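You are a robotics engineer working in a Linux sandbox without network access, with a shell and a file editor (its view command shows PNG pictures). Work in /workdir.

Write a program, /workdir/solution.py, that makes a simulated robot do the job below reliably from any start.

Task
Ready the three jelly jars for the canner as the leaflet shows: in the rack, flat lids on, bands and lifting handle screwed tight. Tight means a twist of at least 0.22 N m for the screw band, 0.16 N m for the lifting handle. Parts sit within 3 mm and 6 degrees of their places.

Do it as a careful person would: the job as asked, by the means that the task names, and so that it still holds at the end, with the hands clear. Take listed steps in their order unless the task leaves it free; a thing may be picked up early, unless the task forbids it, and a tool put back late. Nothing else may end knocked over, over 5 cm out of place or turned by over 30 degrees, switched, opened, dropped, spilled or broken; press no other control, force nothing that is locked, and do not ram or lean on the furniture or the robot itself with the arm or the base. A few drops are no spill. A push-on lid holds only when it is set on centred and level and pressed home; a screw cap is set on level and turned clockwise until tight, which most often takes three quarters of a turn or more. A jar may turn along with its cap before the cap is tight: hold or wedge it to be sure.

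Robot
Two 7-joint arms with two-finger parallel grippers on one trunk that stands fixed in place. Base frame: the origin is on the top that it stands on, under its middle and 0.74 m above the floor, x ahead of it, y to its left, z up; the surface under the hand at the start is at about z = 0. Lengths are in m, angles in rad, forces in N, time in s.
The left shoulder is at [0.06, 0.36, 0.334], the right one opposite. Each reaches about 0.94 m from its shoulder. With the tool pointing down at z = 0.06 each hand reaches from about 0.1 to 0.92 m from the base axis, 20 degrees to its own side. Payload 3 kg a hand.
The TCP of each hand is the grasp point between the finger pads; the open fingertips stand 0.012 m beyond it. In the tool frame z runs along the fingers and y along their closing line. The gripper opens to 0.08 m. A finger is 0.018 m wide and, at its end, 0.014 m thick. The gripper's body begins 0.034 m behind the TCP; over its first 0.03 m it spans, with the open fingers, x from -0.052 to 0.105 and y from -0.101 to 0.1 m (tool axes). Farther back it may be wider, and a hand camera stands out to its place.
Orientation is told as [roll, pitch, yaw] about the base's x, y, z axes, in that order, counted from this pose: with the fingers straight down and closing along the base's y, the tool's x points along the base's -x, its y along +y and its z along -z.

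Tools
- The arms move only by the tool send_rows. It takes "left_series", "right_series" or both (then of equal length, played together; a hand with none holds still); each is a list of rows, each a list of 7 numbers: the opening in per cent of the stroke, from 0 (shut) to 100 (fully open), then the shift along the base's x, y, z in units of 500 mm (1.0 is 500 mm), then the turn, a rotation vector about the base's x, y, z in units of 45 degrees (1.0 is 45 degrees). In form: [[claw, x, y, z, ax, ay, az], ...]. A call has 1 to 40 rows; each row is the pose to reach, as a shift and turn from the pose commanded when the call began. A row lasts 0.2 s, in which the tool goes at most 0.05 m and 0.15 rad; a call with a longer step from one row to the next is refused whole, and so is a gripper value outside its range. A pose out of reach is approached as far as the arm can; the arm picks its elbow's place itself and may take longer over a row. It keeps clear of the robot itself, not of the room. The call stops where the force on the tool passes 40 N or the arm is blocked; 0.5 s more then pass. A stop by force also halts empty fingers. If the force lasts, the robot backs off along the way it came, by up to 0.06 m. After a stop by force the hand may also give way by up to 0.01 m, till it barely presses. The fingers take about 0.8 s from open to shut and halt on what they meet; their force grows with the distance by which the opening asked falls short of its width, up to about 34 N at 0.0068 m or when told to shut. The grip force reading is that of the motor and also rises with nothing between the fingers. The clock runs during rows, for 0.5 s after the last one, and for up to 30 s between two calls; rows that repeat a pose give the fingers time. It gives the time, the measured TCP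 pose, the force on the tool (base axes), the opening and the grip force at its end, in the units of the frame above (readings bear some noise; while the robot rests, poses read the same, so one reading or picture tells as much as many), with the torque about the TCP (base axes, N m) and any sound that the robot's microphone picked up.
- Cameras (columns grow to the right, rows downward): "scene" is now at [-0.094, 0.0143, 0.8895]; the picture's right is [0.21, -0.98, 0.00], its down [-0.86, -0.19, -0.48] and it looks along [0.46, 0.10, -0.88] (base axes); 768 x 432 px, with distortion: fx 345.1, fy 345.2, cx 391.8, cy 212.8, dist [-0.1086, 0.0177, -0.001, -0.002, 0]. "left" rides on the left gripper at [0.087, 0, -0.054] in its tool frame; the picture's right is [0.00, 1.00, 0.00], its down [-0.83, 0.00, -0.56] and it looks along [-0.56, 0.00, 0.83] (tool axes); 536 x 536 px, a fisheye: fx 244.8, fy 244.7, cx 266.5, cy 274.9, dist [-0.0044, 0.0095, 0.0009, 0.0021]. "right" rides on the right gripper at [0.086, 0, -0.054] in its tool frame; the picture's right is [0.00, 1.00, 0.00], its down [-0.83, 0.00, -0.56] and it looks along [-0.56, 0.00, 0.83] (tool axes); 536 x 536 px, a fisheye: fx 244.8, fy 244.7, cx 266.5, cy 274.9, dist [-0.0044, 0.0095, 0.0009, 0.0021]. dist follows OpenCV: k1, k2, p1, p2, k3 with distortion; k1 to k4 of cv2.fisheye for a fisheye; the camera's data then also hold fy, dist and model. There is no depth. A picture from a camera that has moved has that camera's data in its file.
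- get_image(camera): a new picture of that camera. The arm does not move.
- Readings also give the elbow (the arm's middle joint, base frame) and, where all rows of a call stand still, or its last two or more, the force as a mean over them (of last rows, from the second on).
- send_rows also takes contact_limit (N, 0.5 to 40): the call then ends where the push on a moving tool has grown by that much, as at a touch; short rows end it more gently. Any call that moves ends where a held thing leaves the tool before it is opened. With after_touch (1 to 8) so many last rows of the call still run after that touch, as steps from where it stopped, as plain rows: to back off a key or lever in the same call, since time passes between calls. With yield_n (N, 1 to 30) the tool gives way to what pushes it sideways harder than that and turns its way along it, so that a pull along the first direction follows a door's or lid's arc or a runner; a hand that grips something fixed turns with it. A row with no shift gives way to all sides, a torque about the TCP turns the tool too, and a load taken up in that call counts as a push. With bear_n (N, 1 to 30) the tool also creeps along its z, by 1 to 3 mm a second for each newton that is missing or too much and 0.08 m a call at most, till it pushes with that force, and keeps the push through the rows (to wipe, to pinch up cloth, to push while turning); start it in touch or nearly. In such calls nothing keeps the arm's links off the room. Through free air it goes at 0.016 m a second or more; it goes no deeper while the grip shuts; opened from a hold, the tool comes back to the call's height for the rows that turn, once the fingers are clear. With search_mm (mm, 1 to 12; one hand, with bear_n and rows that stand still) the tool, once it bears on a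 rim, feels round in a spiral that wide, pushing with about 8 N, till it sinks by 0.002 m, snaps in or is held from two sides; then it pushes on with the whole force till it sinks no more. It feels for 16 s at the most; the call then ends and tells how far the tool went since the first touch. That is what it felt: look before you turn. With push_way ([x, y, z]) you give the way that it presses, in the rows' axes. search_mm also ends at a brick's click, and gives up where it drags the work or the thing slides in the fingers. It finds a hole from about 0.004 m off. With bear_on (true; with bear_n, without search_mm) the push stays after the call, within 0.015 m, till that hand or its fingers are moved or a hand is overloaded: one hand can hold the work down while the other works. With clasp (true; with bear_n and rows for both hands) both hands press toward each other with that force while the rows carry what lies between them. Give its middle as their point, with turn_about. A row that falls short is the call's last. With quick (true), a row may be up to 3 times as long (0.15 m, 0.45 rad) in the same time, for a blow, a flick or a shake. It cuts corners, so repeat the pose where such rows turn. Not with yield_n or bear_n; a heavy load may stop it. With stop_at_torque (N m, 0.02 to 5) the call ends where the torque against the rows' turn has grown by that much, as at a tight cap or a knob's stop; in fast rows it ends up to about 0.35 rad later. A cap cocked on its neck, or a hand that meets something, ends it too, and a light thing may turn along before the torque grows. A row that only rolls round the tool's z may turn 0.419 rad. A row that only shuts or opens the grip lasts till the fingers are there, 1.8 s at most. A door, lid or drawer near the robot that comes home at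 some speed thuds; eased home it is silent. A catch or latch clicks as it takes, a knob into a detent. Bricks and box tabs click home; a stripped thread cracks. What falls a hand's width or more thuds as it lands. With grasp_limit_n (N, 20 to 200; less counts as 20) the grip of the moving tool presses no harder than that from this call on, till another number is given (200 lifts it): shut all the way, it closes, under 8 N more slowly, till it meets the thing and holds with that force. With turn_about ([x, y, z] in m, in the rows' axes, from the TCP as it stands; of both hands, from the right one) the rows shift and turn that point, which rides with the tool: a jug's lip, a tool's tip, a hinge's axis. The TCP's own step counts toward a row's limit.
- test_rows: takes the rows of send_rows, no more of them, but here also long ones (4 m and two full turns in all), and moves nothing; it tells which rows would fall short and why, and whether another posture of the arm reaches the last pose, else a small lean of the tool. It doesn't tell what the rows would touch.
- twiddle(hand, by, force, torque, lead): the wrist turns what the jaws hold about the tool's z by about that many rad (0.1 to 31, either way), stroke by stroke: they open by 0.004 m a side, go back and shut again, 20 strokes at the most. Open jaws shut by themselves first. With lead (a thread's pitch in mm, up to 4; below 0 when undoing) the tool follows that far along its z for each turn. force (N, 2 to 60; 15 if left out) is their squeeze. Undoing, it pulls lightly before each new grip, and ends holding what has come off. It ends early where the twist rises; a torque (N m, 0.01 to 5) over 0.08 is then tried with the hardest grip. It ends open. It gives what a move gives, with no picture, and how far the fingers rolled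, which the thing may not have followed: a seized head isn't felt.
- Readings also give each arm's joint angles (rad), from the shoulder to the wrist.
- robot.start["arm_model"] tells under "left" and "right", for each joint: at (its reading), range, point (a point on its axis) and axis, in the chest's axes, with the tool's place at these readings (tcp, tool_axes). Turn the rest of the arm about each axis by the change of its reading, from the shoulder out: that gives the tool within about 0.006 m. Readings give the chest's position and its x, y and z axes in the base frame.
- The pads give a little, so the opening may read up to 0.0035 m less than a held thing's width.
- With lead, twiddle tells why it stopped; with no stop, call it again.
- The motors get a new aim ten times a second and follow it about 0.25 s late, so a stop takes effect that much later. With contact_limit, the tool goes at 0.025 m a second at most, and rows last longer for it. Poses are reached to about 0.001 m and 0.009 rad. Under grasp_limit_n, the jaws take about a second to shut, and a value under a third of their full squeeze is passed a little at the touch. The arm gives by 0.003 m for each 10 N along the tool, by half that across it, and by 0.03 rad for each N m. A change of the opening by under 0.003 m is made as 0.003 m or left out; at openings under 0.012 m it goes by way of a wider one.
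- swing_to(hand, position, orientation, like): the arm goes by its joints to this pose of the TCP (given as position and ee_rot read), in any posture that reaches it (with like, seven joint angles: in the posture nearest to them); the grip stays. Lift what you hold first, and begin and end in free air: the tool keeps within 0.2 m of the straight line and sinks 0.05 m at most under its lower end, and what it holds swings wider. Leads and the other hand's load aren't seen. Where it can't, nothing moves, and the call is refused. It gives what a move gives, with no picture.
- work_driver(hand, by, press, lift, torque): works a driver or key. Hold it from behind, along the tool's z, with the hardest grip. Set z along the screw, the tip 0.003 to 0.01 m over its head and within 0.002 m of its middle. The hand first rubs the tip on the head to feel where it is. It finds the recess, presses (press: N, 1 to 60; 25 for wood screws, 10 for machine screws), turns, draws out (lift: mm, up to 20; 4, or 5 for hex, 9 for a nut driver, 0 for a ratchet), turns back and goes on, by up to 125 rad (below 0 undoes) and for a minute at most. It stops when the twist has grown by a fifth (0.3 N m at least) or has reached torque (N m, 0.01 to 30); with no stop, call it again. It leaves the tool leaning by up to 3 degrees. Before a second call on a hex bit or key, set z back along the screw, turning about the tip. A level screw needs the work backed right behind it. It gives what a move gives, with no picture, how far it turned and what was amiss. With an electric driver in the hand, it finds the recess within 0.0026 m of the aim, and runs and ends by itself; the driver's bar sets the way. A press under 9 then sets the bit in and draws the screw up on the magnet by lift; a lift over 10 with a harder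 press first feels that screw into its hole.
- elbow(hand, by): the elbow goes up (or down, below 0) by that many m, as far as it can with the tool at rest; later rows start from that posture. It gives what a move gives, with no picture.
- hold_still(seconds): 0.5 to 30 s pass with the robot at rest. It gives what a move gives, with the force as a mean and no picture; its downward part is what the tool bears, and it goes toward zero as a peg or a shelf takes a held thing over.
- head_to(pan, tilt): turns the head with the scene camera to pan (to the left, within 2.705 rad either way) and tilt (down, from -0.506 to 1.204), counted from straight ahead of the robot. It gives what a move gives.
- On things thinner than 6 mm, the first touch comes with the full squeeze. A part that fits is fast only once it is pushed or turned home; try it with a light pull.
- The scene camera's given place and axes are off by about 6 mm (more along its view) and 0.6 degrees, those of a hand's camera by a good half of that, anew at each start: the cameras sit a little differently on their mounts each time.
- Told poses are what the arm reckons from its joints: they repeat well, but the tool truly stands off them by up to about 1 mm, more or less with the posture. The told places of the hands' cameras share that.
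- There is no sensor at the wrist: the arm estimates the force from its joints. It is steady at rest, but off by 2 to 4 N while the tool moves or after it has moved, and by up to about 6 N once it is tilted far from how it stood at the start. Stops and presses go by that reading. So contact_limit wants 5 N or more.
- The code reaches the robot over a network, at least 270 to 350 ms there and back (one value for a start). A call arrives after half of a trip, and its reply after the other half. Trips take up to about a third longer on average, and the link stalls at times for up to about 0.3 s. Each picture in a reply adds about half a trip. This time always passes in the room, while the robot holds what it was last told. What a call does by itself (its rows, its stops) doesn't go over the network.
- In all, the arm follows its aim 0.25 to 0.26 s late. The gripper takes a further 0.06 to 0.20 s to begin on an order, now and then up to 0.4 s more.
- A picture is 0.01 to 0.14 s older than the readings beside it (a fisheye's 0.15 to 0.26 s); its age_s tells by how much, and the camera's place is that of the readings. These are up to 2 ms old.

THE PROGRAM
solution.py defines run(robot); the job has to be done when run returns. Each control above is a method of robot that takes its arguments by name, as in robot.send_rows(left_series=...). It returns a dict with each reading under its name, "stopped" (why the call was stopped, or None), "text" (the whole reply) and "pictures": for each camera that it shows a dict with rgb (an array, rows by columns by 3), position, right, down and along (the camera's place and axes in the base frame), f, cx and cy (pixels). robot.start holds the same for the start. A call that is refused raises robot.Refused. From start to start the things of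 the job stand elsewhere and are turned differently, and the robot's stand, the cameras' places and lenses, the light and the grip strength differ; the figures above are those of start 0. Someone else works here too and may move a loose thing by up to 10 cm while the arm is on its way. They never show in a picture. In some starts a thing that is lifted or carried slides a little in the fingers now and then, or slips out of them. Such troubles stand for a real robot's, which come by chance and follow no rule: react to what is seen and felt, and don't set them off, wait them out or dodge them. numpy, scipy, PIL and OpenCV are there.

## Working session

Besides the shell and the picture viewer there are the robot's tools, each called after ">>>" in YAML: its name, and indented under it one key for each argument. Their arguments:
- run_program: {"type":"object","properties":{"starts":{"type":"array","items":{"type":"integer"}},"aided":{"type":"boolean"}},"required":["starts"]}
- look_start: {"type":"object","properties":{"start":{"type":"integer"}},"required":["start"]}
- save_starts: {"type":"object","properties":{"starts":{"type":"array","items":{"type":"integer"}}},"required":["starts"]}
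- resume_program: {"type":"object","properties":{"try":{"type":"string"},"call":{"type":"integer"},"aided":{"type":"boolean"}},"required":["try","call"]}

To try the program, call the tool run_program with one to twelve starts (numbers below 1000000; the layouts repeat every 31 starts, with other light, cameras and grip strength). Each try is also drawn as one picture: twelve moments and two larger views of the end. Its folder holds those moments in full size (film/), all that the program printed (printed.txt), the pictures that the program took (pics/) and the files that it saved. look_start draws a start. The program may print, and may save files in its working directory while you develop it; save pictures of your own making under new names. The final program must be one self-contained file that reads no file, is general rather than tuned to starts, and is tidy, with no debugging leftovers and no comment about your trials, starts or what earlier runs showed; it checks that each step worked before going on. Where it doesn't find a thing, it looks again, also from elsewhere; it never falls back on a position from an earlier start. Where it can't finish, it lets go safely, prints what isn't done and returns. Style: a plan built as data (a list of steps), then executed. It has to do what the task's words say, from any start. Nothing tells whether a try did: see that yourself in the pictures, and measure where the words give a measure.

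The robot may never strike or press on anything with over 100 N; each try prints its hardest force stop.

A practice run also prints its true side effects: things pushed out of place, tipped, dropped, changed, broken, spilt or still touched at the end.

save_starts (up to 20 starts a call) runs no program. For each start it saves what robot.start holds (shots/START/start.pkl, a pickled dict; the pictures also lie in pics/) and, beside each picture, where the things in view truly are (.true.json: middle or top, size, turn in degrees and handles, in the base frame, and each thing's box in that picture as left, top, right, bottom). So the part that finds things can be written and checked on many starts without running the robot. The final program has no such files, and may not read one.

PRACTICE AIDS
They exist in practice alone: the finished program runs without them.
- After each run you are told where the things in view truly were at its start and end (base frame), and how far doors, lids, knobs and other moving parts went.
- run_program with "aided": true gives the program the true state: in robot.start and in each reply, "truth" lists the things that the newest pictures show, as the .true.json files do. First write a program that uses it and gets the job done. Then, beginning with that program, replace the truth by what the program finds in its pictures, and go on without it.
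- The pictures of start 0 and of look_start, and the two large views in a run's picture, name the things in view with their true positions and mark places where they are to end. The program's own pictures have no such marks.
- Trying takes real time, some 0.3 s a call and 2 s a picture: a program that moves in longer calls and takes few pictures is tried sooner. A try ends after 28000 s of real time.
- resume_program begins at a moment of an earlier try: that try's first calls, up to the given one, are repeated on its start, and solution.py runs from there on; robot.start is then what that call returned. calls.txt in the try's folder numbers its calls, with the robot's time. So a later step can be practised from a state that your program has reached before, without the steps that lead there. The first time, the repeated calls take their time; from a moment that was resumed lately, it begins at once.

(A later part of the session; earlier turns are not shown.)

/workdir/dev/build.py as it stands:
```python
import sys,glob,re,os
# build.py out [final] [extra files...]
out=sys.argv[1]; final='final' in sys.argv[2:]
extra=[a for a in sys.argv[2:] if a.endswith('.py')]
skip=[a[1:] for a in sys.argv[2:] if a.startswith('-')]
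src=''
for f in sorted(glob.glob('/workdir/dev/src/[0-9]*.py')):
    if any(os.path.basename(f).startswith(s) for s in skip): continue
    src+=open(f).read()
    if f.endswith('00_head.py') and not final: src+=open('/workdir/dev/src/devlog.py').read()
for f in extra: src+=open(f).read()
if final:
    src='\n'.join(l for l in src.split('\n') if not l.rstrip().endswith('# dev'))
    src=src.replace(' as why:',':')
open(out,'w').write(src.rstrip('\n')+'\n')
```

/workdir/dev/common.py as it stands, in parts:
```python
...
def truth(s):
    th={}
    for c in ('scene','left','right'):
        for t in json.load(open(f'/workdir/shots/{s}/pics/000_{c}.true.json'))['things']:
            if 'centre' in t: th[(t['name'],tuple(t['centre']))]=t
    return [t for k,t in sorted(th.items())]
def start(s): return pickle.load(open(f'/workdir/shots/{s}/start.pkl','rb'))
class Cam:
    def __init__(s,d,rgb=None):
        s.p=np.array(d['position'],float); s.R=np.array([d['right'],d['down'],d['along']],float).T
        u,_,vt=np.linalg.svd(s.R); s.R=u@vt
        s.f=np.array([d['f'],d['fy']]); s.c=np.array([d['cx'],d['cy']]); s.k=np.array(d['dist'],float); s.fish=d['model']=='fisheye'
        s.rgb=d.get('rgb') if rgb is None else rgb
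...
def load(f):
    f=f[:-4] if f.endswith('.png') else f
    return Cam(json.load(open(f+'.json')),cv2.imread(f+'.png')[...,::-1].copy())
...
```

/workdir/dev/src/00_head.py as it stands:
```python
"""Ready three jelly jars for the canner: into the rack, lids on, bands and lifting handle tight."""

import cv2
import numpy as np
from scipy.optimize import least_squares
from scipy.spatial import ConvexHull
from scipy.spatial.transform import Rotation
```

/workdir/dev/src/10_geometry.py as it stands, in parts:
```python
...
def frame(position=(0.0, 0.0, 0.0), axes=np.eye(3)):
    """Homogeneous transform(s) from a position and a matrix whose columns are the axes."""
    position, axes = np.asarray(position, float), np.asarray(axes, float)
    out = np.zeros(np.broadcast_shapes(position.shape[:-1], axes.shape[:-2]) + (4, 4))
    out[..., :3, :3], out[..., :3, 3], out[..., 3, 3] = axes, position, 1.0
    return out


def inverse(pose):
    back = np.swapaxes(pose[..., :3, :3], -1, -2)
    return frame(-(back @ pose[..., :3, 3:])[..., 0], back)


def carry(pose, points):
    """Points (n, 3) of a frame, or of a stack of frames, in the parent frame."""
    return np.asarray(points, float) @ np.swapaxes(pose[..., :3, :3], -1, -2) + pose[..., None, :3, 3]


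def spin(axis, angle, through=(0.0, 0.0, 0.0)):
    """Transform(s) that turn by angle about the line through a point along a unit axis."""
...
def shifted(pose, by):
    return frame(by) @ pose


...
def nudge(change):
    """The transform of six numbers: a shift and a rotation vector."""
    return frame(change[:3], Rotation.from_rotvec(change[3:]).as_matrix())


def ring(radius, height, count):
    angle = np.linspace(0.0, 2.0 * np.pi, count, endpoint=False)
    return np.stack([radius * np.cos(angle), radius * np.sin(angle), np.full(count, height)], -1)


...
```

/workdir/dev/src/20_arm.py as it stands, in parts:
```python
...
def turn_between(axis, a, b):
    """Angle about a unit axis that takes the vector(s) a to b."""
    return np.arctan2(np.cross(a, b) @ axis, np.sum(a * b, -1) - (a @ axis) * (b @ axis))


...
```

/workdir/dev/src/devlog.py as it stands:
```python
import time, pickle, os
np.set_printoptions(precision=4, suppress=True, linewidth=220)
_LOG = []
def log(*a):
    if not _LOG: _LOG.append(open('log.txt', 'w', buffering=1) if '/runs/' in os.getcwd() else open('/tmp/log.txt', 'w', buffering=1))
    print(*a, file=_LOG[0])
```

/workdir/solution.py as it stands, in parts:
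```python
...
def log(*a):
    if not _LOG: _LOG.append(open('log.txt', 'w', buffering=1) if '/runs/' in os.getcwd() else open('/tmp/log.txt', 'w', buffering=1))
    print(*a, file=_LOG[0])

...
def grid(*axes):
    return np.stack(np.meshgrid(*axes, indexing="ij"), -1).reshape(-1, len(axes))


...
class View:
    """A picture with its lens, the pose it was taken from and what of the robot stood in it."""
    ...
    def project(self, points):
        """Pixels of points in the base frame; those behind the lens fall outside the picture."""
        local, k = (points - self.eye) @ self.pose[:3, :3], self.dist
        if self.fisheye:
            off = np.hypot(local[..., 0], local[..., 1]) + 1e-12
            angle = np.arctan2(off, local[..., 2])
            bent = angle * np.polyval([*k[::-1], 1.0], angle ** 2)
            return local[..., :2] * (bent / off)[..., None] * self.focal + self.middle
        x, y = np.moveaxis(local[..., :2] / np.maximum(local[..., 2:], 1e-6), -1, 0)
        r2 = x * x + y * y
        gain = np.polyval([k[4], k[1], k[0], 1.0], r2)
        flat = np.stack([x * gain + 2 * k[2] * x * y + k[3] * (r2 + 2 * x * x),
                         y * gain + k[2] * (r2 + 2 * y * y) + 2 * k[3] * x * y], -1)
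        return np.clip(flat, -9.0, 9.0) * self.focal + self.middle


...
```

View /workdir/dev/a.png

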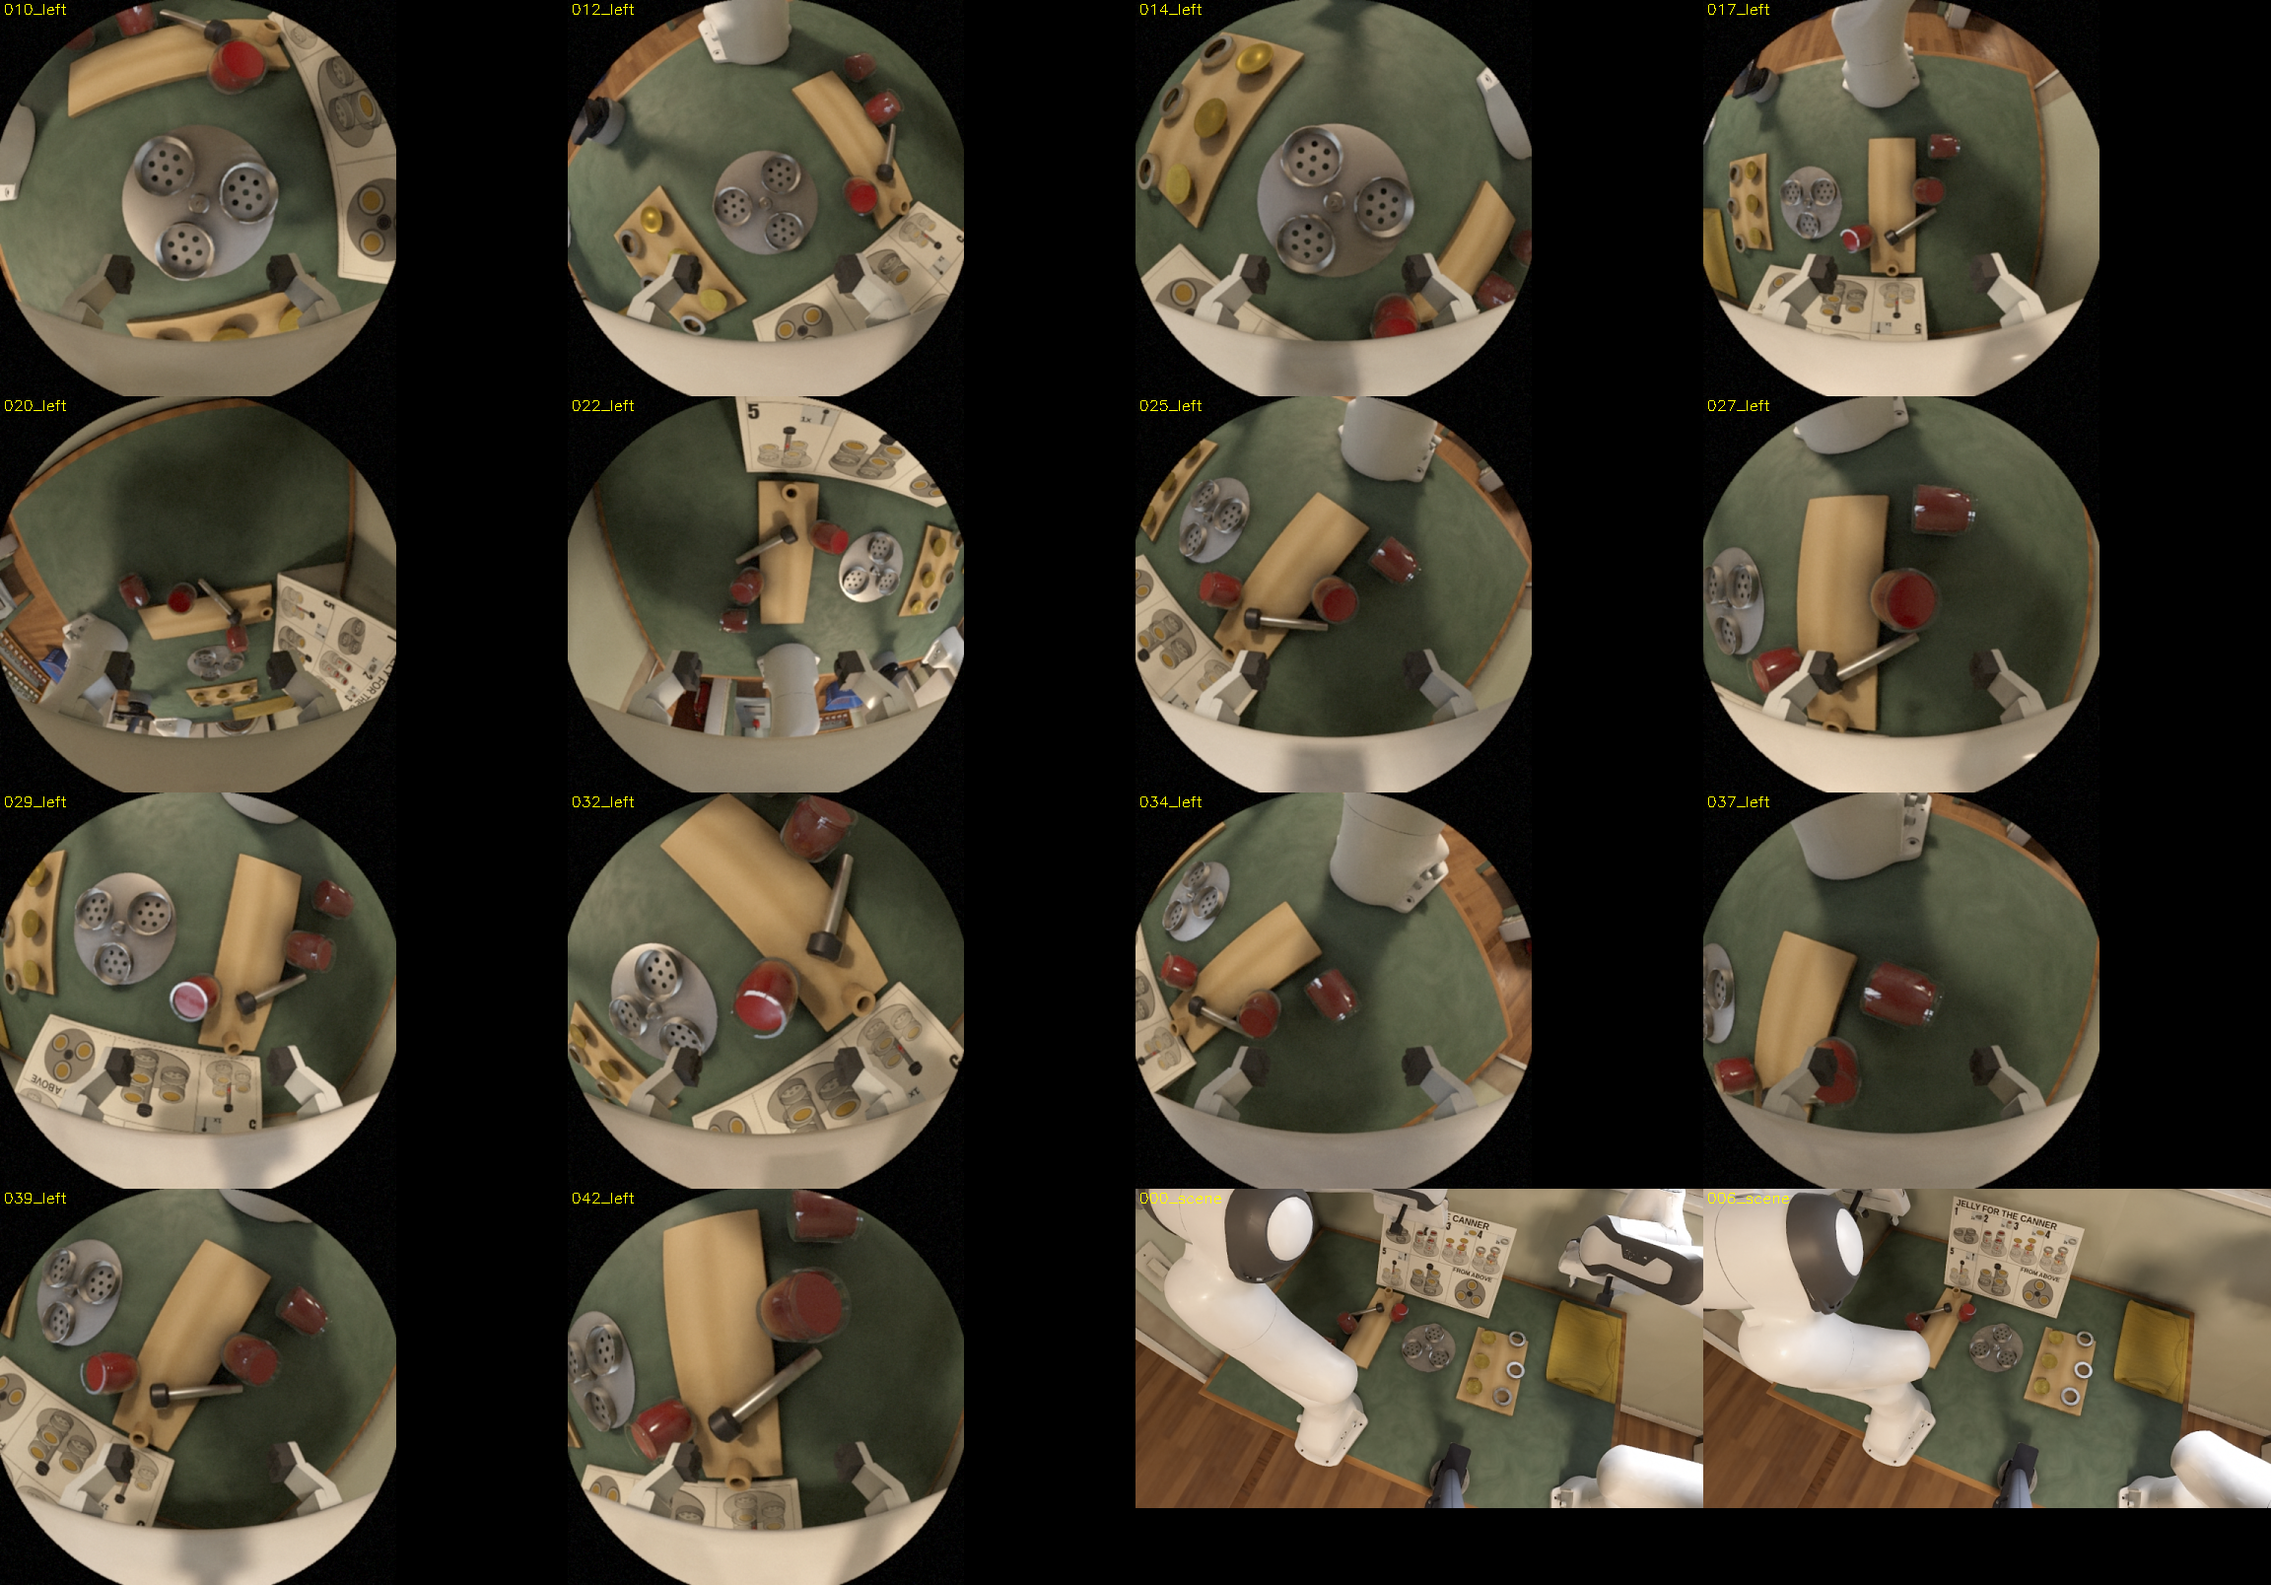

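```bash
cd /workdir; cat > dev/data.py <<'E'
import pickle,glob,numpy as np
def surveys(pat='*'):
    out={}
    for f in sorted(glob.glob(f'/workdir/runs/{pat}/survey.pkl')):
        out[int(f.split('_start')[1].split('/')[0])]=f
    return out
def get(s): return pickle.load(open(surveys()[s],'rb'))
E
cat > dev/t1.py <<'E'
import sys; sys.path.insert(0,'dev'); sys.path.insert(0,'.')
from data import *
from solution import *
def chroma(rgb):
    L=np.log(cv2.GaussianBlur(rgb,(0,0),1.0)+6)
    u,v=L[...,0]-L[...,1],L[...,2]-L[...,1]
    m=(u<-0.1)&(v<-0.05)&(rgb[...,1]>20)
    return u-np.median(u[m]),v-np.median(v[m]),np.median(u[m]),np.median(v[m]),np.median(rgb[...,1][m])
rows=[]
for s,k in ((1,(5,13)),(4,(4,19)),(18,(5,18)),(27,(6,17)),(24,(13,19))):
    D=get(s); row=[]
    print(s,[ (round(float(c[2]),2),round(float(c[3]),2),int(c[4])) for c in (chroma(r['pic']['rgb'].astype(np.float32)) for r in D['rec'][::4])])
    for i in k:
        r=D['rec'][i]; rgb=r['pic']['rgb'].astype(np.float32); u,v,*_=chroma(rgb)
        f=lambda a,lo,hi:cv2.applyColorMap(np.clip((a-lo)/(hi-lo)*255,0,255).astype(np.uint8),cv2.COLORMAP_TURBO)
        row+=[(255*(rgb[...,::-1]/255)**.7).astype(np.uint8),f(u,-0.2,1.3),f(v,-1.0,0.5)]
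    rows.append(np.hstack([cv2.resize(a[20:420,40:500],None,fx=.7,fy=.7,interpolation=cv2.INTER_AREA) for a in row]))
cv2.imwrite('dev/a.png',np.vstack(rows))
E
python3 dev/t1.py
```

```text
1 [(-0.12, -0.36, 51), (-0.11, -0.38, 39), (-0.11, -0.41, 31), (-0.11, -0.43, 27), (-0.11, -0.34, 61), (-0.11, -0.41, 36), (-0.11, -0.37, 42), (-0.11, -0.34, 57)]
numpy/_core/fromnumeric.py:3860: RuntimeWarning: Mean of empty slice.
  return _methods._mean(a, axis=axis, dtype=dtype,
numpy/_core/_methods.py:144: RuntimeWarning: invalid value encountered in divide
  ret = ret.dtype.type(ret / rcount)
Traceback (most recent call last):
  File "/workdir/dev/t1.py", line 12, in <module>
    print(s,[ (round(float(c[2]),2),round(float(c[3]),2),int(c[4])) for c in (chroma(r['pic']['rgb'].astype(np.float32)) for r in D['rec'][::4])])
                                                         ~~~^^^^^^
ValueError: cannot convert float NaN to integer
```

View /workdir/dev/a.png

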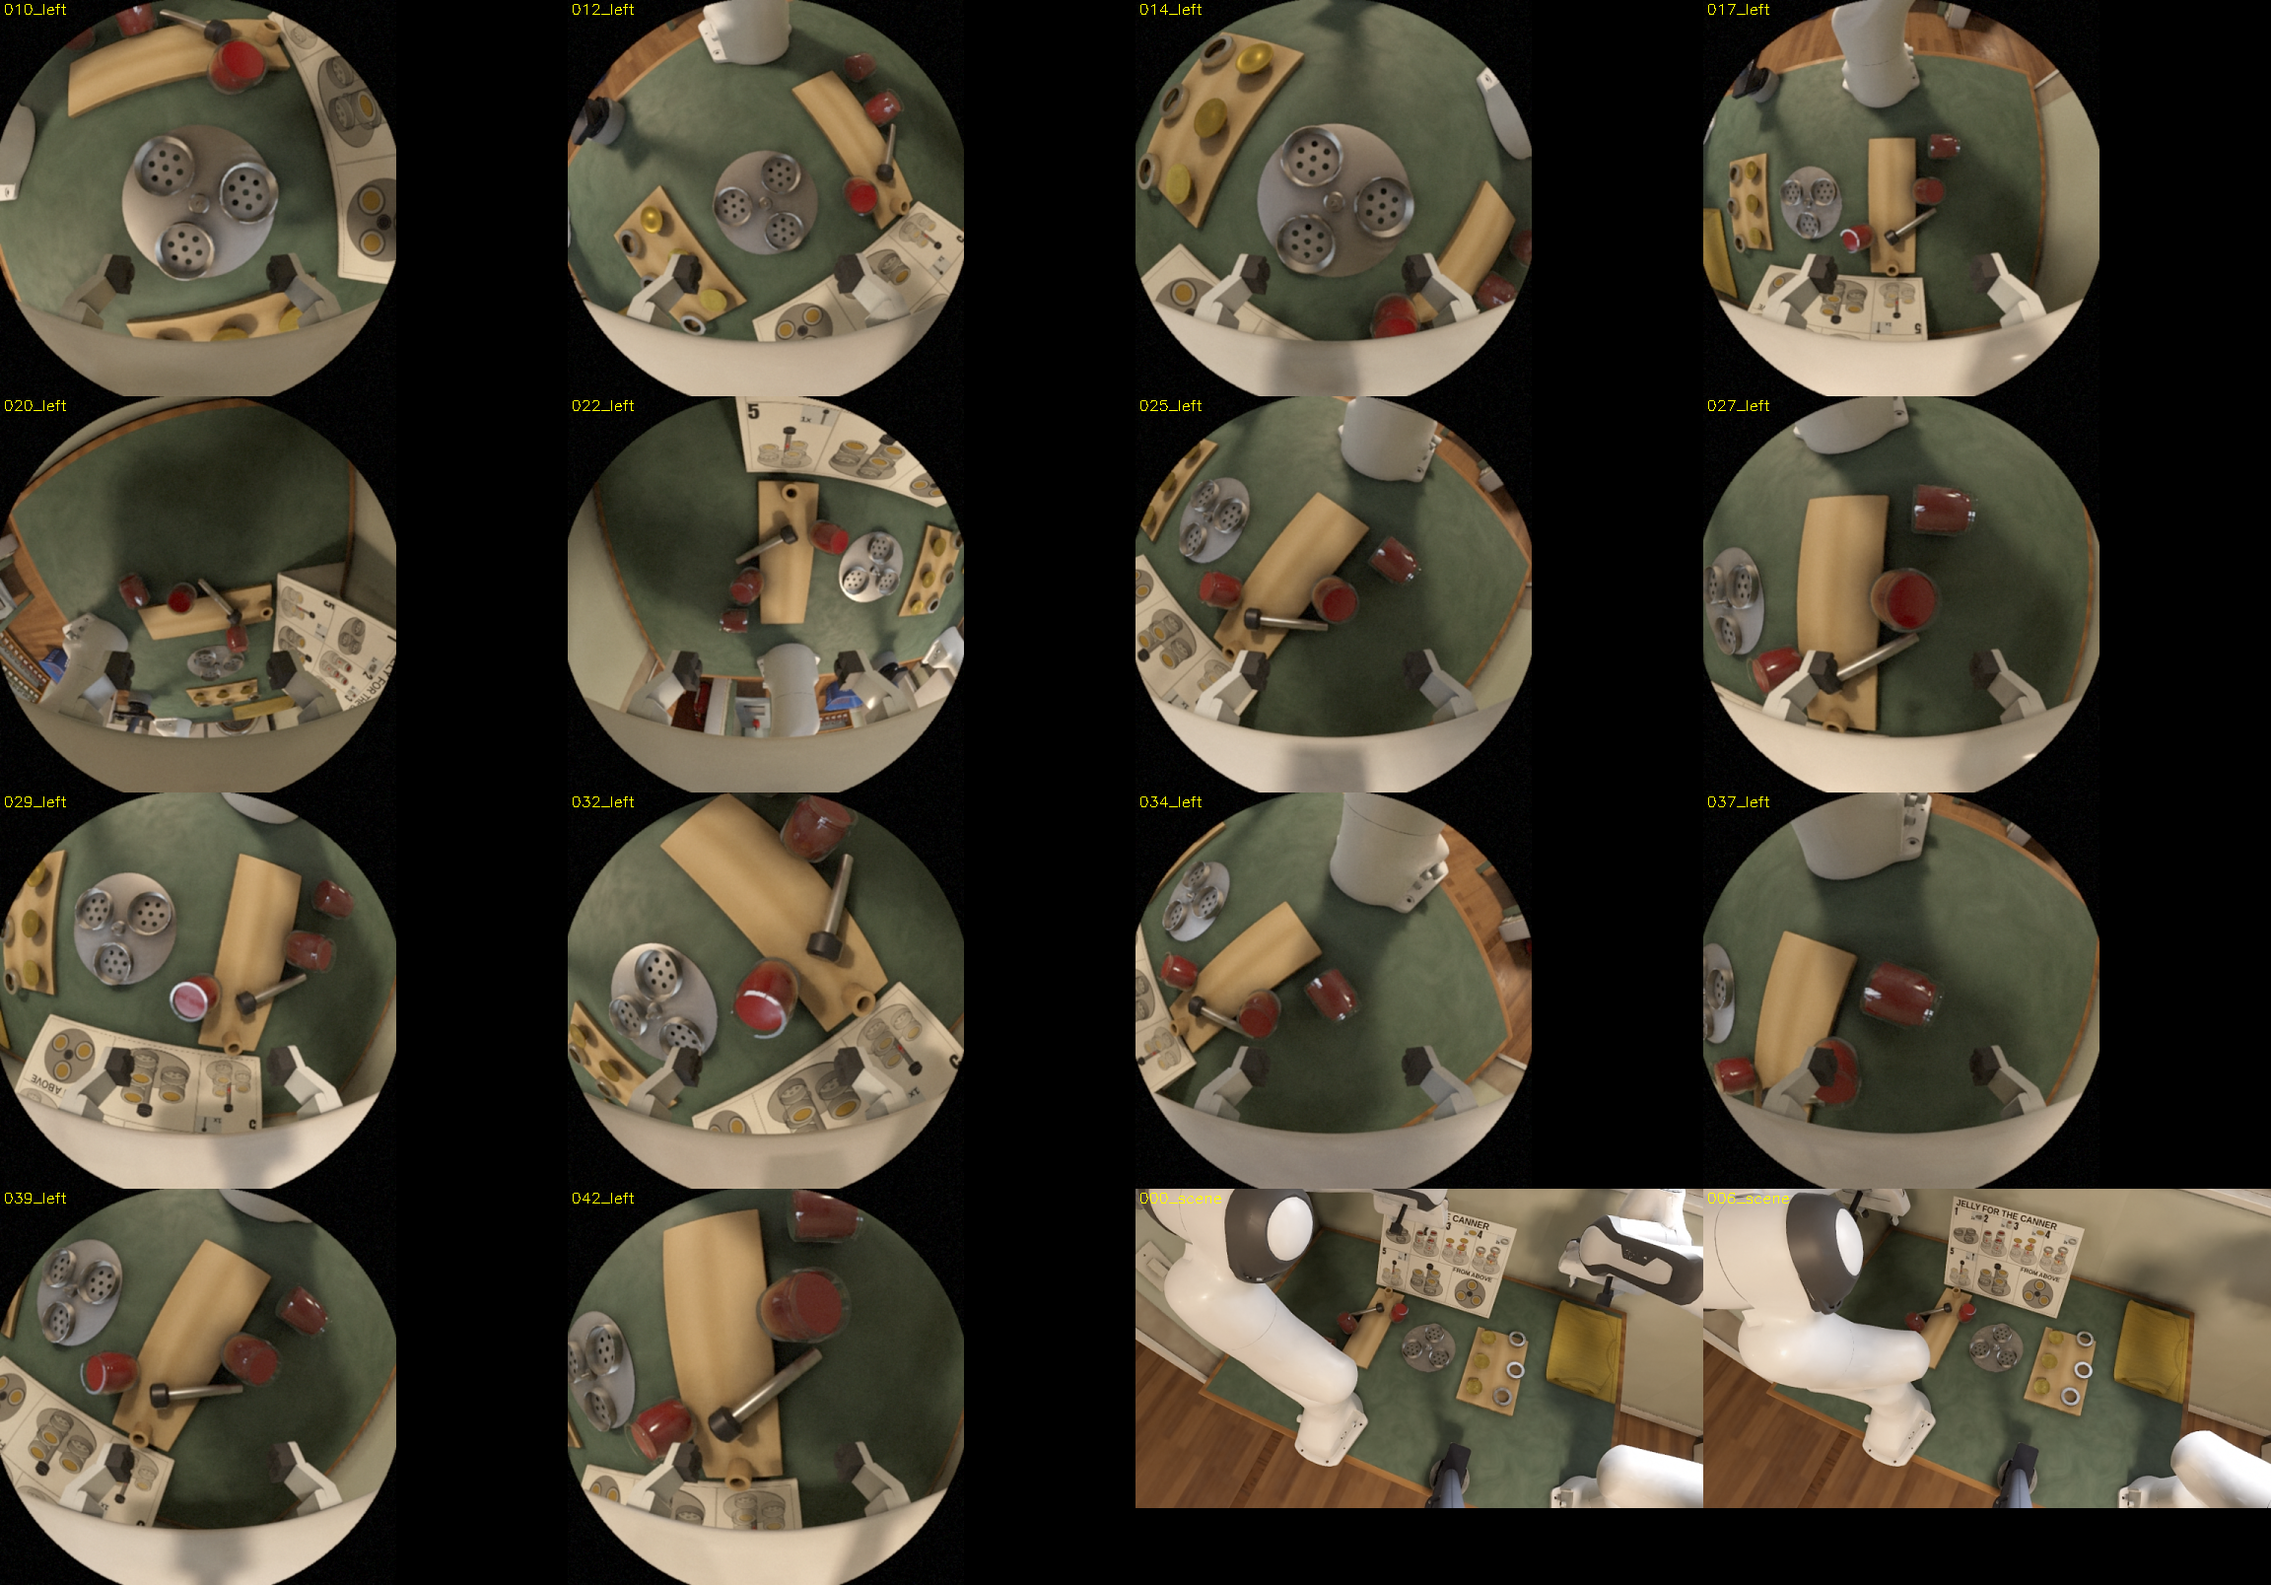

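```bash
cd /workdir; cat > dev/t1.py <<'E'
import sys; sys.path.insert(0,'dev'); sys.path.insert(0,'.')
from data import *
from solution import *
def chroma(pic):
    V=View(pic); L=np.log(cv2.GaussianBlur(V.rgb,(0,0),1.0)+6)
    u,v=L[...,0]-L[...,1],L[...,2]-L[...,1]
    px=V.project(grid(np.linspace(.15,.55,30),np.linspace(-.5,.5,70),(0,))).astype(int)
    ok=(np.hypot(*(px-V.middle).T)<205)&(px[:,1]<400); px=px[ok]
    a,b=u[px[:,1],px[:,0]],v[px[:,1],px[:,0]]; m=a<np.percentile(a,20)+0.08
    return u-np.median(a[m]),v-np.median(b[m]),np.median(a[m]),np.median(b[m]),np.median(V.rgb[px[:,1],px[:,0],1][m])
rows=[]
for s,k in ((1,(5,13)),(4,(4,19)),(18,(5,18)),(27,(6,17)),(24,(13,19))):
    D=get(s); row=[]
    print(s,[ (r['side'][0],round(float(c[2]),2),round(float(c[3]),2),int(c[4])) for r,c in ((r,chroma(r['pic'])) for r in D['rec'][::3])])
    for i in k:
        r=D['rec'][i]; rgb=r['pic']['rgb'].astype(np.float32); u,v,*_=chroma(r['pic'])
        f=lambda a,lo,hi:cv2.applyColorMap(np.clip((a-lo)/(hi-lo)*255,0,255).astype(np.uint8),cv2.COLORMAP_TURBO)
        row+=[(255*(rgb[...,::-1]/255)**.7).astype(np.uint8),f(u,-0.2,1.3),f(v,-1.0,0.5)]
    rows.append(np.hstack([cv2.resize(a[60:380,60:480],None,fx=.7,fy=.7,interpolation=cv2.INTER_AREA) for a in row]))
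cv2.imwrite('dev/a.png',np.vstack(rows))
E
rm dev/a.png; python3 dev/t1.py
```

```text
1 [('s', -0.1, -0.37, 38), ('l', -0.08, -0.39, 30), ('l', -0.07, -0.38, 32), ('l', -0.08, -0.38, 34), ('l', -0.07, -0.4, 28), ('r', -0.07, -0.37, 34), ('r', -0.08, -0.38, 39), ('r', -0.1, -0.34, 55), ('r', -0.06, -0.35, 53), ('r', -0.08, -0.36, 45)]
4 [('s', 0.01, -0.27, 88), ('l', -0.06, -0.28, 82), ('l', -0.04, -0.28, 71), ('l', -0.01, -0.28, 41), ('l', -0.05, -0.26, 77), ('r', -0.08, -0.3, 55), ('r', -0.08, -0.25, 87), ('r', -0.09, -0.25, 85), ('r', -0.07, -0.23, 96), ('r', -0.08, -0.29, 64)]
18 [('s', -0.07, -0.37, 43), ('l', -0.02, -0.39, 39), ('l', -0.02, -0.38, 47), ('l', -0.04, -0.39, 41), ('l', -0.03, -0.42, 36), ('r', -0.11, -0.34, 67), ('r', -0.12, -0.33, 67), ('r', -0.13, -0.31, 78), ('r', -0.11, -0.32, 55), ('r', -0.12, -0.32, 65)]
27 [('s', -0.08, -0.35, 55), ('l', -0.1, -0.33, 50), ('l', -0.08, -0.31, 52), ('l', -0.1, -0.34, 43), ('l', -0.11, -0.31, 33), ('r', -0.03, -0.38, 47), ('r', -0.05, -0.37, 47), ('r', -0.05, -0.35, 48), ('r', -0.04, -0.35, 53), ('r', -0.04, -0.39, 43)]
24 [('s', 0.09, -0.49, 54), ('l', -0.07, -0.38, 43), ('l', -0.06, -0.38, 51), ('l', -0.08, -0.39, 53), ('l', -0.06, -0.37, 51), ('r', -0.11, -0.35, 45), ('r', -0.12, -0.35, 60), ('r', -0.13, -0.31, 71), ('r', -0.11, -0.32, 60), ('r', -0.12, -0.33, 67)]
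```

View /workdir/dev/a.png

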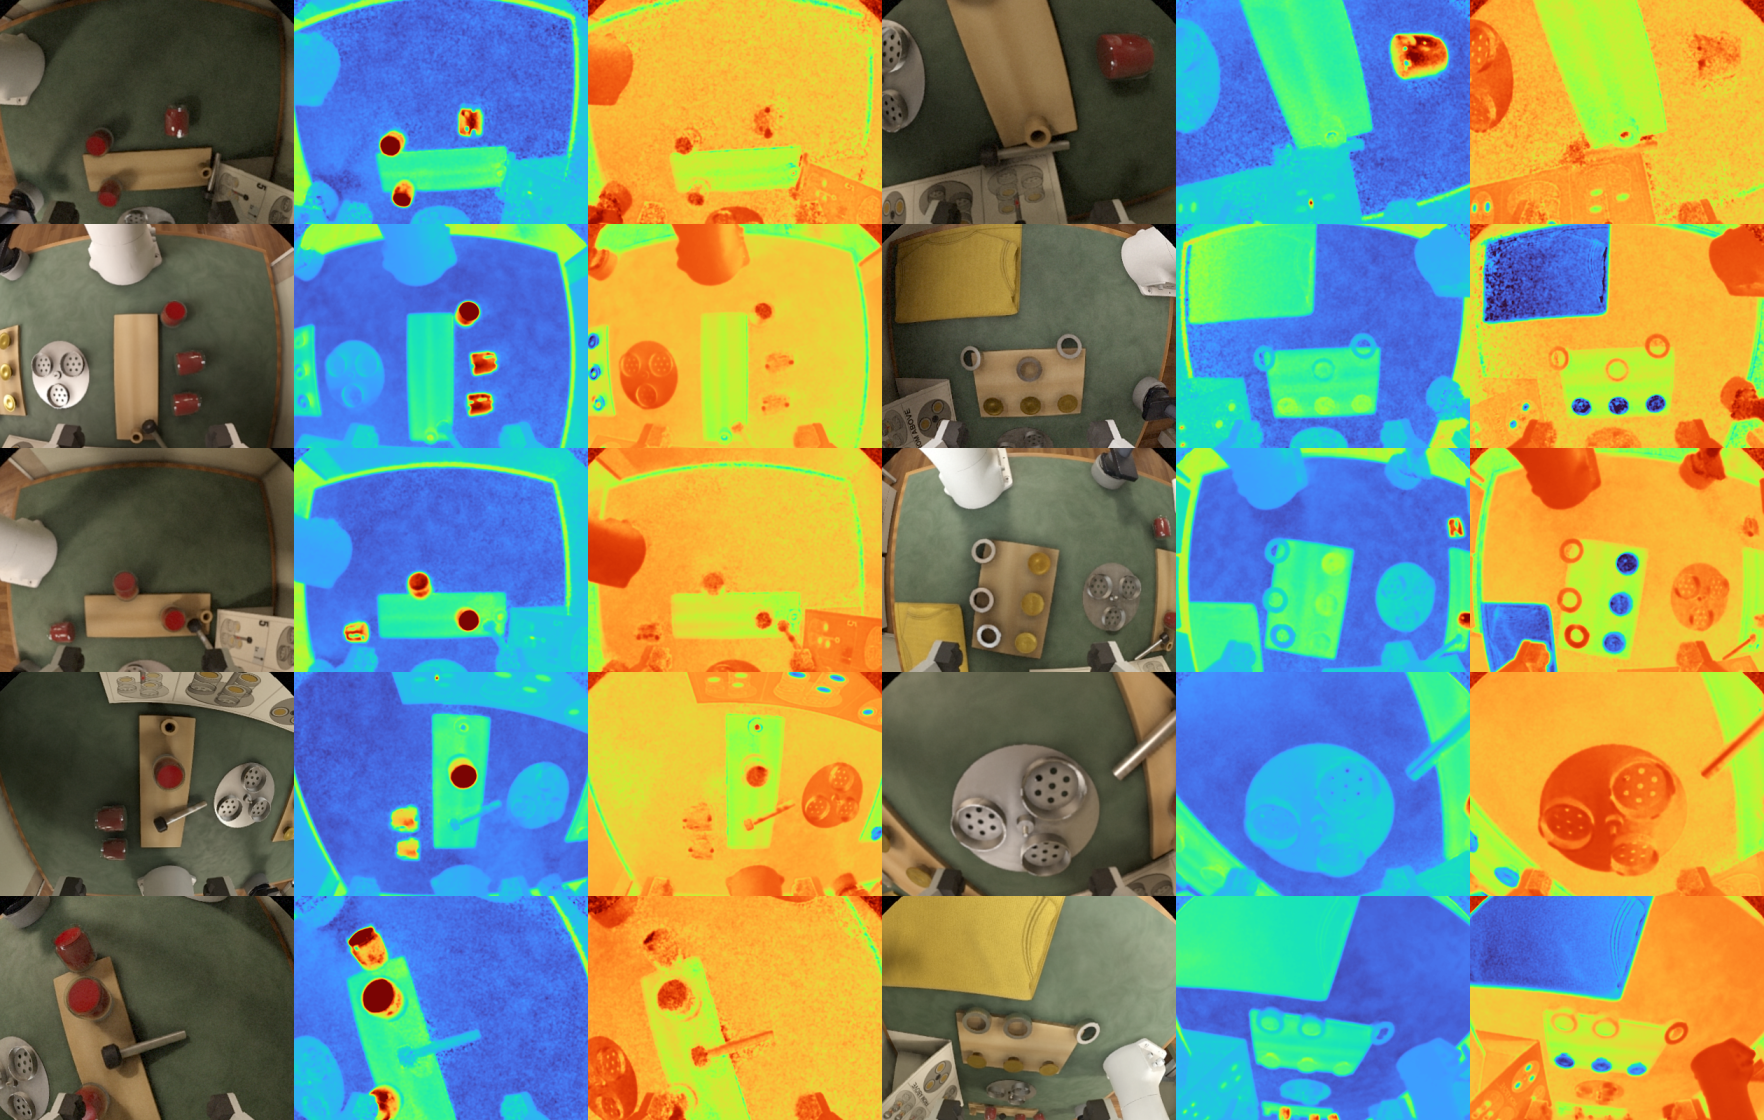

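```bash
cd /workdir/dev/src; cat > 30_camera.py <<'E'
# --------------------------------------------------------------------------- cameras

def camera_pose(picture):
    axes = np.transpose([picture["right"], picture["down"], picture["along"]])
    return frame(picture["position"], Rotation.from_matrix(axes).as_matrix())


def sample(image, pixels):
    """Values of an image between its pixels."""
    flat = np.asarray(pixels, np.float32).reshape(-1, 2)
    padded = np.pad(flat, ((0, -len(flat) % 512 or 512), (0, 0))).reshape(-1, 512, 2)
    values = cv2.remap(image, padded, None, cv2.INTER_LINEAR, borderMode=cv2.BORDER_REPLICATE)
    return values.reshape(-1, *image.shape[2:])[:len(flat)].reshape(*np.shape(pixels)[:-1], *image.shape[2:])


def blur(image, sigma):
    return cv2.GaussianBlur(np.asarray(image, np.float32), (0, 0), sigma)


def ramp(value, low, high):
    return np.clip((value - low) / (high - low), 0.0, 1.0)


class View:
    """A picture with its lens and pose, its colours sorted by material, and what the gripper hides."""

    def __init__(self, picture, pose=None, tool=None, opening=STROKE, felt=None):
        self.pose = camera_pose(picture) if pose is None else pose
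        self.tool = tool
        self.focal = np.array([picture["f"], picture["fy"]])
        self.middle = np.array([picture["cx"], picture["cy"]])
        self.dist, self.fisheye = np.asarray(picture["dist"], float), picture["model"] == "fisheye"
        self.rgb = blur(picture["rgb"], 0.7)
        self.free = self.free_mask(opening)
        self.sort_colours(felt)

    @property
    def eye(self):
        return self.pose[:3, 3]

    def project(self, points):
        """Pixels of points in the base frame; those behind the lens fall outside the picture."""
        local, k = (points - self.eye) @ self.pose[:3, :3], self.dist
        if self.fisheye:
            off = np.hypot(local[..., 0], local[..., 1]) + 1e-12
            angle = np.arctan2(off, local[..., 2])
            bent = angle * np.polyval([*k[::-1], 1.0], angle ** 2)
            return local[..., :2] * (bent / off)[..., None] * self.focal + self.middle
        x, y = np.moveaxis(local[..., :2] / np.maximum(local[..., 2:], 1e-6), -1, 0)
        r2 = x * x + y * y
        gain = np.polyval([k[4], k[1], k[0], 1.0], r2)
        flat = np.stack([x * gain + 2 * k[2] * x * y + k[3] * (r2 + 2 * x * x),
                         y * gain + k[2] * (r2 + 2 * y * y) + 2 * k[3] * x * y], -1)
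        return np.clip(flat, -9.0, 9.0) * self.focal + self.middle

    def free_mask(self, opening):
        """One where the picture shows the room, zero at its rim and on the gripper."""
        free = np.zeros(self.rgb.shape[:2], np.uint8)
        if self.fisheye:
            cv2.circle(free, tuple(np.round(self.middle).astype(int).tolist()), len(free) // 2 - 10, 1, -1)
        else:
            free[:] = 1
        if self.tool is not None:
            parts = [grid((-0.032, 0.033), (y, y + 0.025), (-0.1, -0.033)) for y in np.arange(-0.15, 0.15, 0.025)]
            for side in (-1.0, 1.0):
                inner = opening / 2.0 - 0.001
                parts += [grid((-0.01, 0.01), side * (inner + np.array([0.0, 0.017])), (-0.012, 0.013)),
                          grid((-0.012, 0.012), side * (inner + np.array([0.004, 0.028])), (-0.034, -0.008))]
            for part in parts:
                cv2.fillConvexPoly(free, cv2.convexHull(self.project(carry(self.tool, part)).astype(np.int32)), 0)
        return cv2.erode(free, np.ones((7, 7), np.uint8), borderValue=0).astype(np.float32)

    def sort_colours(self, felt):
        """Maps from 0 to 1 for each material, by its colour against that of the table's felt."""
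        light = np.log(blur(self.rgb, 0.8) + 6.0)
        chroma = light[..., (0, 2)] - light[..., 1:2]
        if felt is None:
            pixels = self.project(grid(np.linspace(0.15, 0.55, 30), np.linspace(-0.5, 0.5, 70), (0.0,)))
            table = sample(chroma, pixels)[sample(self.free, pixels) > 0.5]
            felt = np.median(table[table[:, 0] < np.percentile(table[:, 0], 20) + 0.08], 0)
        self.felt = felt
        self.rgb = self.rgb * np.exp([FELT_CHROMA[0] - felt[0], 0.0, FELT_CHROMA[1] - felt[1]]).astype(np.float32)
        red, blue = np.moveaxis(chroma - felt, -1, 0).astype(np.float32)
        jelly = ramp(red, 0.42, 0.7) * ramp(red + blue, 0.45, 0.7)
        gold = ramp(-blue, 0.35, 0.6) * ramp(-red - blue, -0.1, 0.15)
        grey = ramp(red + blue, 0.1, 0.25) * ramp(blue - 0.25 * red, -0.16, -0.04) * (1.0 - ramp(red, 0.4, 0.55))
        wood = ramp(red, 0.15, 0.3) * ramp(0.25 * red - blue, 0.08, 0.2) * (1.0 - np.maximum(jelly, gold))
        self.maps = {"jelly": jelly, "gold": gold, "grey": grey, "wood": wood, "light": light[..., 1],
                     "felt": 1.0 - ramp(red, 0.07, 0.17)}

    def read(self, name, points):
        """A map's values at points in the base frame, and whether the picture shows them."""
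        pixels = self.project(points)
        return sample(self.maps[name], pixels), sample(self.free, pixels)


def seen(views, name, points):
    """A map's mean over the views that show each point; zero where none does."""
    values, shown = np.swapaxes([view.read(name, points) for view in views], 0, 1)
    return (values * shown).sum(0) / np.maximum(shown.sum(0), 0.5)


def sheet(low, high, height, step):
    """A level grid of points, as an image whose rows go along x and whose columns go along y."""
    xs, ys = np.arange(low[0], high[0], step), np.arange(low[1], high[1], step)
    return grid(xs, ys, (height,)).reshape(len(xs), len(ys), 3)


def ring_mean(image, inner, outer, step):
    """Around each point of a sheet, the mean between two radii."""
    span = np.arange(-int(outer / step), int(outer / step) + 1) * step
    radius = np.hypot(span[:, None], span)
    kernel = ((radius >= inner) & (radius <= outer)).astype(np.float32)
    return cv2.filter2D(np.asarray(image, np.float32), -1, kernel / kernel.sum(), borderType=cv2.BORDER_CONSTANT)


def peaks(score, points, count, apart, least=-np.inf):
    """The points with the highest scores, no two of them close together."""
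    score, points, found = score.ravel().copy(), points.reshape(-1, 3), []
    while len(found) < count and score.max() > least:
        found.append(points[np.argmax(score)])
        score[np.linalg.norm(points - found[-1], axis=1) < apart] = -np.inf
    return found


E
cat > 05_const.py <<'E'
# --------------------------------------------------------------------------- sizes (m)

STROKE = 0.08
ROW_SHIFT, ROW_TURN = 0.5, np.pi / 4.0
FELT_CHROMA = (-0.08, -0.33)
RACK_RADIUS, RACK_FLOOR, CUP_SPREAD, CUP_RIM, HOLE_SPREAD = 0.086, 0.003, 0.052, 0.026, 0.016

E
cat > 34_rack.py <<'E'
# --------------------------------------------------------------------------- finding the rack

CUPS = ring(CUP_SPREAD, RACK_FLOOR, 3)
HOLES = (CUPS[:, None] + carry(spin(Z, np.pi / 2.0), np.vstack([np.zeros(3), ring(HOLE_SPREAD, 0.0, 6)]))).reshape(-1, 3)


def level_pose(x, y, yaw):
    return shifted(spin(Z, yaw), (x, y, 0.0))


def spot_rack(views, low=(0.1, -0.55), high=(0.65, 0.55)):
    """The middle of the disc that has felt round it and none on it, with how well it stands out."""
    step = 0.003
    points = sheet(low, high, RACK_FLOOR, step)
    felt = seen(views, "felt", points)
    metal = seen(views, "grey", points) + seen(views, "jelly", points)
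    score = (ring_mean(metal - felt, 0.0, RACK_RADIUS - 0.003, step)
             + ring_mean(felt - metal, RACK_RADIUS + 0.003, RACK_RADIUS + 0.02, step)) / 2.0
    return peaks(score, points, 1, 0.0)[0] * (1.0, 1.0, 0.0), score.max()


def find_holes(view, middle, holes=HOLES, yaws=np.radians(np.arange(-60.0, 60.0, 2.0)), reach=0.02):
    """The rack's pose by the holes in its cups, which holes were found, and their pixels."""
    step, half = 0.0005, 0.078 + reach
    points = sheet(middle - half, middle + half, RACK_FLOOR, step)
    light, shown = view.read("light", points)
    dark = np.clip(blur(light, 0.004 / step) - blur(light, 0.0016 / step), -0.3, 0.3) * shown
    index = lambda spots: np.round((spots[..., :2] - points[0, 0, :2]) / step).astype(int)
    poses = frame(middle + grid(*[np.arange(-reach, reach, 0.0015)] * 2, (0.0,)))[:, None] @ spin(Z, yaws)
    rows, columns = np.moveaxis(index(carry(poses.reshape(-1, 4, 4), holes)), -1, 0)
    pose = poses.reshape(-1, 4, 4)[np.argmax(dark[rows, columns].sum(1))]
    found, spots = [], []
    for k, (row, column) in enumerate(index(carry(pose, holes))):
        patch = np.s_[row - 7:row + 8, column - 7:column + 8]
        top = np.unravel_index(np.argmax(dark[patch]), (15, 15))
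        if dark[patch].max() > 0.05 and shown[patch].min() > 0.5 and 2 < min(top) and max(top) < 12:
            weight = np.maximum(dark[patch] - 0.6 * dark[patch].max(), 0.0)
            found.append(k)
            spots.append(np.tensordot(weight, points[patch], 2) / weight.sum())
    return pose, holes[found], view.project(np.reshape(spots, (-1, 3)))


def calibrate(views, mount, middle):
    """The camera's true place on the tool and the rack's pose, from several views of the empty rack."""
    sightings = [(view, *find_holes(view, middle)) for view in views]
    sightings = [sighting for sighting in sightings if len(sighting[2]) >= 12]
    if len(sightings) < 2:
        return None
    first = sightings[0][1]
    yaw = np.arctan2(first[1, 0], first[0, 0])

    def misses(x):
        out = [x[:3] / 0.02, x[3:6] / 0.03]
        for view, pose, holes, pixels in sightings:
            thirds = np.round(turn_between(Z, first[:3, 0], pose[:3, 0]) / (2.0 * np.pi / 3.0))
            view.pose = view.tool @ mount @ nudge(x[:6])
            out.append((view.project(carry(level_pose(*x[6:8], x[8] + thirds * 2.0 * np.pi / 3.0), holes)) - pixels).ravel())
        return np.concatenate(out)

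    fit = least_squares(misses, [0, 0, 0, 0, 0, 0, *first[:2, 3], yaw], loss="soft_l1", f_scale=0.5, x_scale=0.01)
    log("calibrate", fit.x, "rms", np.sqrt(np.mean(misses(fit.x)[6:] ** 2)), [len(s[2]) for s in sightings])  # dev
    if np.median(np.abs(misses(fit.x))) > 1.0:
        return None
    return mount @ nudge(fit.x[:6]), level_pose(*fit.x[6:])


E
cd /workdir; python3 dev/build.py dev/lib.py; cat > dev/t1.py <<'E'
import sys; sys.path.insert(0,'dev')
from data import *
import common, lib
from lib import *
lib.log=print
for s in range(31):
    v=View(common.start(s)['pictures']['scene']); m,sc=spot_rack([v]); t=[t for t in common.truth(s) if 'rack' in t['name']][0]['centre']
    print(s,((m-t)[:2]*1000).round(),round(float(sc),2),end=' | ')
print()
for s in surveys():
    D=get(s); t=np.array([t for t in D['truth'] if 'rack' in t['name']][0]['centre'])*[1,1,0]
    for side in ('left','right'):
        R=[r for r in D['rec'] if r['tag']=='rack' and r['side']==side]
        M=inverse(R[0]['tool'])@camera_pose(R[0]['pic'])
        V=[View(r['pic'],r['tool']@M,r['tool'],r['width']) for r in R]
        t0=time.time(); mount,rack=calibrate(V,M,t+[.006,-.005,0]); print('   ',s,side,(rack[:2,3]-t[:2])*1000,round(time.time()-t0,2))
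E
python3 dev/t1.py
```

```text
0 [3. 5.] 0.96 | 1 [18. 16.] 0.92 | 2 [18.  1.] 0.92 | 3 [ -9. -11.] 0.96 | 4 [-12.   7.] 0.98 | 5 [ 3. -4.] 0.87 | 6 [-6. -5.] 0.97 | 7 [-3.  6.] 0.97 | 8 [-3. -2.] 0.97 | 9 [ -1. -13.] 0.88 | 10 [  0. -11.] 0.97 | 11 [-3. -4.] 0.95 | 12 [ 9. -8.] 0.88 | 13 [3. 4.] 0.91 | 14 [-12.   1.] 0.96 | 15 [ 9. 10.] 0.79 | 16 [ 9. 10.] 0.92 | 17 [-6. -5.] 0.98 | 18 [0. 6.] 0.97 | 19 [-6. -2.] 0.95 | 20 [ 3. -2.] 0.94 | 21 [ 15. -13.] 0.9 | 22 [ 9. -2.] 0.76 | 23 [-9.  0.] 0.93 | 24 [9. 1.] 0.82 | 25 [-12.   1.] 0.96 | 26 [15.  4.] 0.92 | 27 [-6.  1.] 0.96 | 28 [3. 3.] 0.95 | 29 [18. -5.] 0.8 | 30 [ -9. -11.] 0.86 | Traceback (most recent call last):
  File "/workdir/dev/t1.py", line 16, in <module>
    t0=time.time(); mount,rack=calibrate(V,M,t+[.006,-.005,0]); print('   ',s,side,(rack[:2,3]-t[:2])*1000,round(time.time()-t0,2))
                    ^^^^^^^^^^
TypeError: cannot unpack non-iterable NoneType object
```

```bash
cd /workdir; cat > dev/t1.py <<'E'
import sys; sys.path.insert(0,'dev')
from data import *
import common, lib
from lib import *
lib.log=print
D=get(1); t=np.array([t for t in D['truth'] if 'rack' in t['name']][0]['centre'])*[1,1,0]
ims=[]
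for r in [r for r in D['rec'] if r['tag']=='rack'][:3]:
    M=inverse(r['tool'])@camera_pose(r['pic']); v=View(r['pic'],r['tool']@M,r['tool'],r['width'])
    pose,h,px=find_holes(v,t); print(pose[:2,3],np.degrees(np.arctan2(pose[1,0],pose[0,0])),len(h))
    im=(255*(np.clip(v.rgb,0,255)/255)**.7*(0.5+0.5*v.free[...,None]))[...,::-1].astype(np.uint8).copy()
    for p in v.project(carry(pose,HOLES)): cv2.circle(im,tuple(p.round().astype(int).tolist()),1,(0,0,255),-1)
    for p in px: cv2.circle(im,tuple(p.round().astype(int).tolist()),1,(0,255,0),-1)
    ims.append(im)
cv2.imwrite('dev/a.png',np.hstack(ims))
E
python3 dev/t1.py
```

```text
[ 0.3515 -0.1105] 0.0 7
[ 0.3515 -0.112 ] 0.0 7
[ 0.3545 -0.112 ] 0.0 6
```

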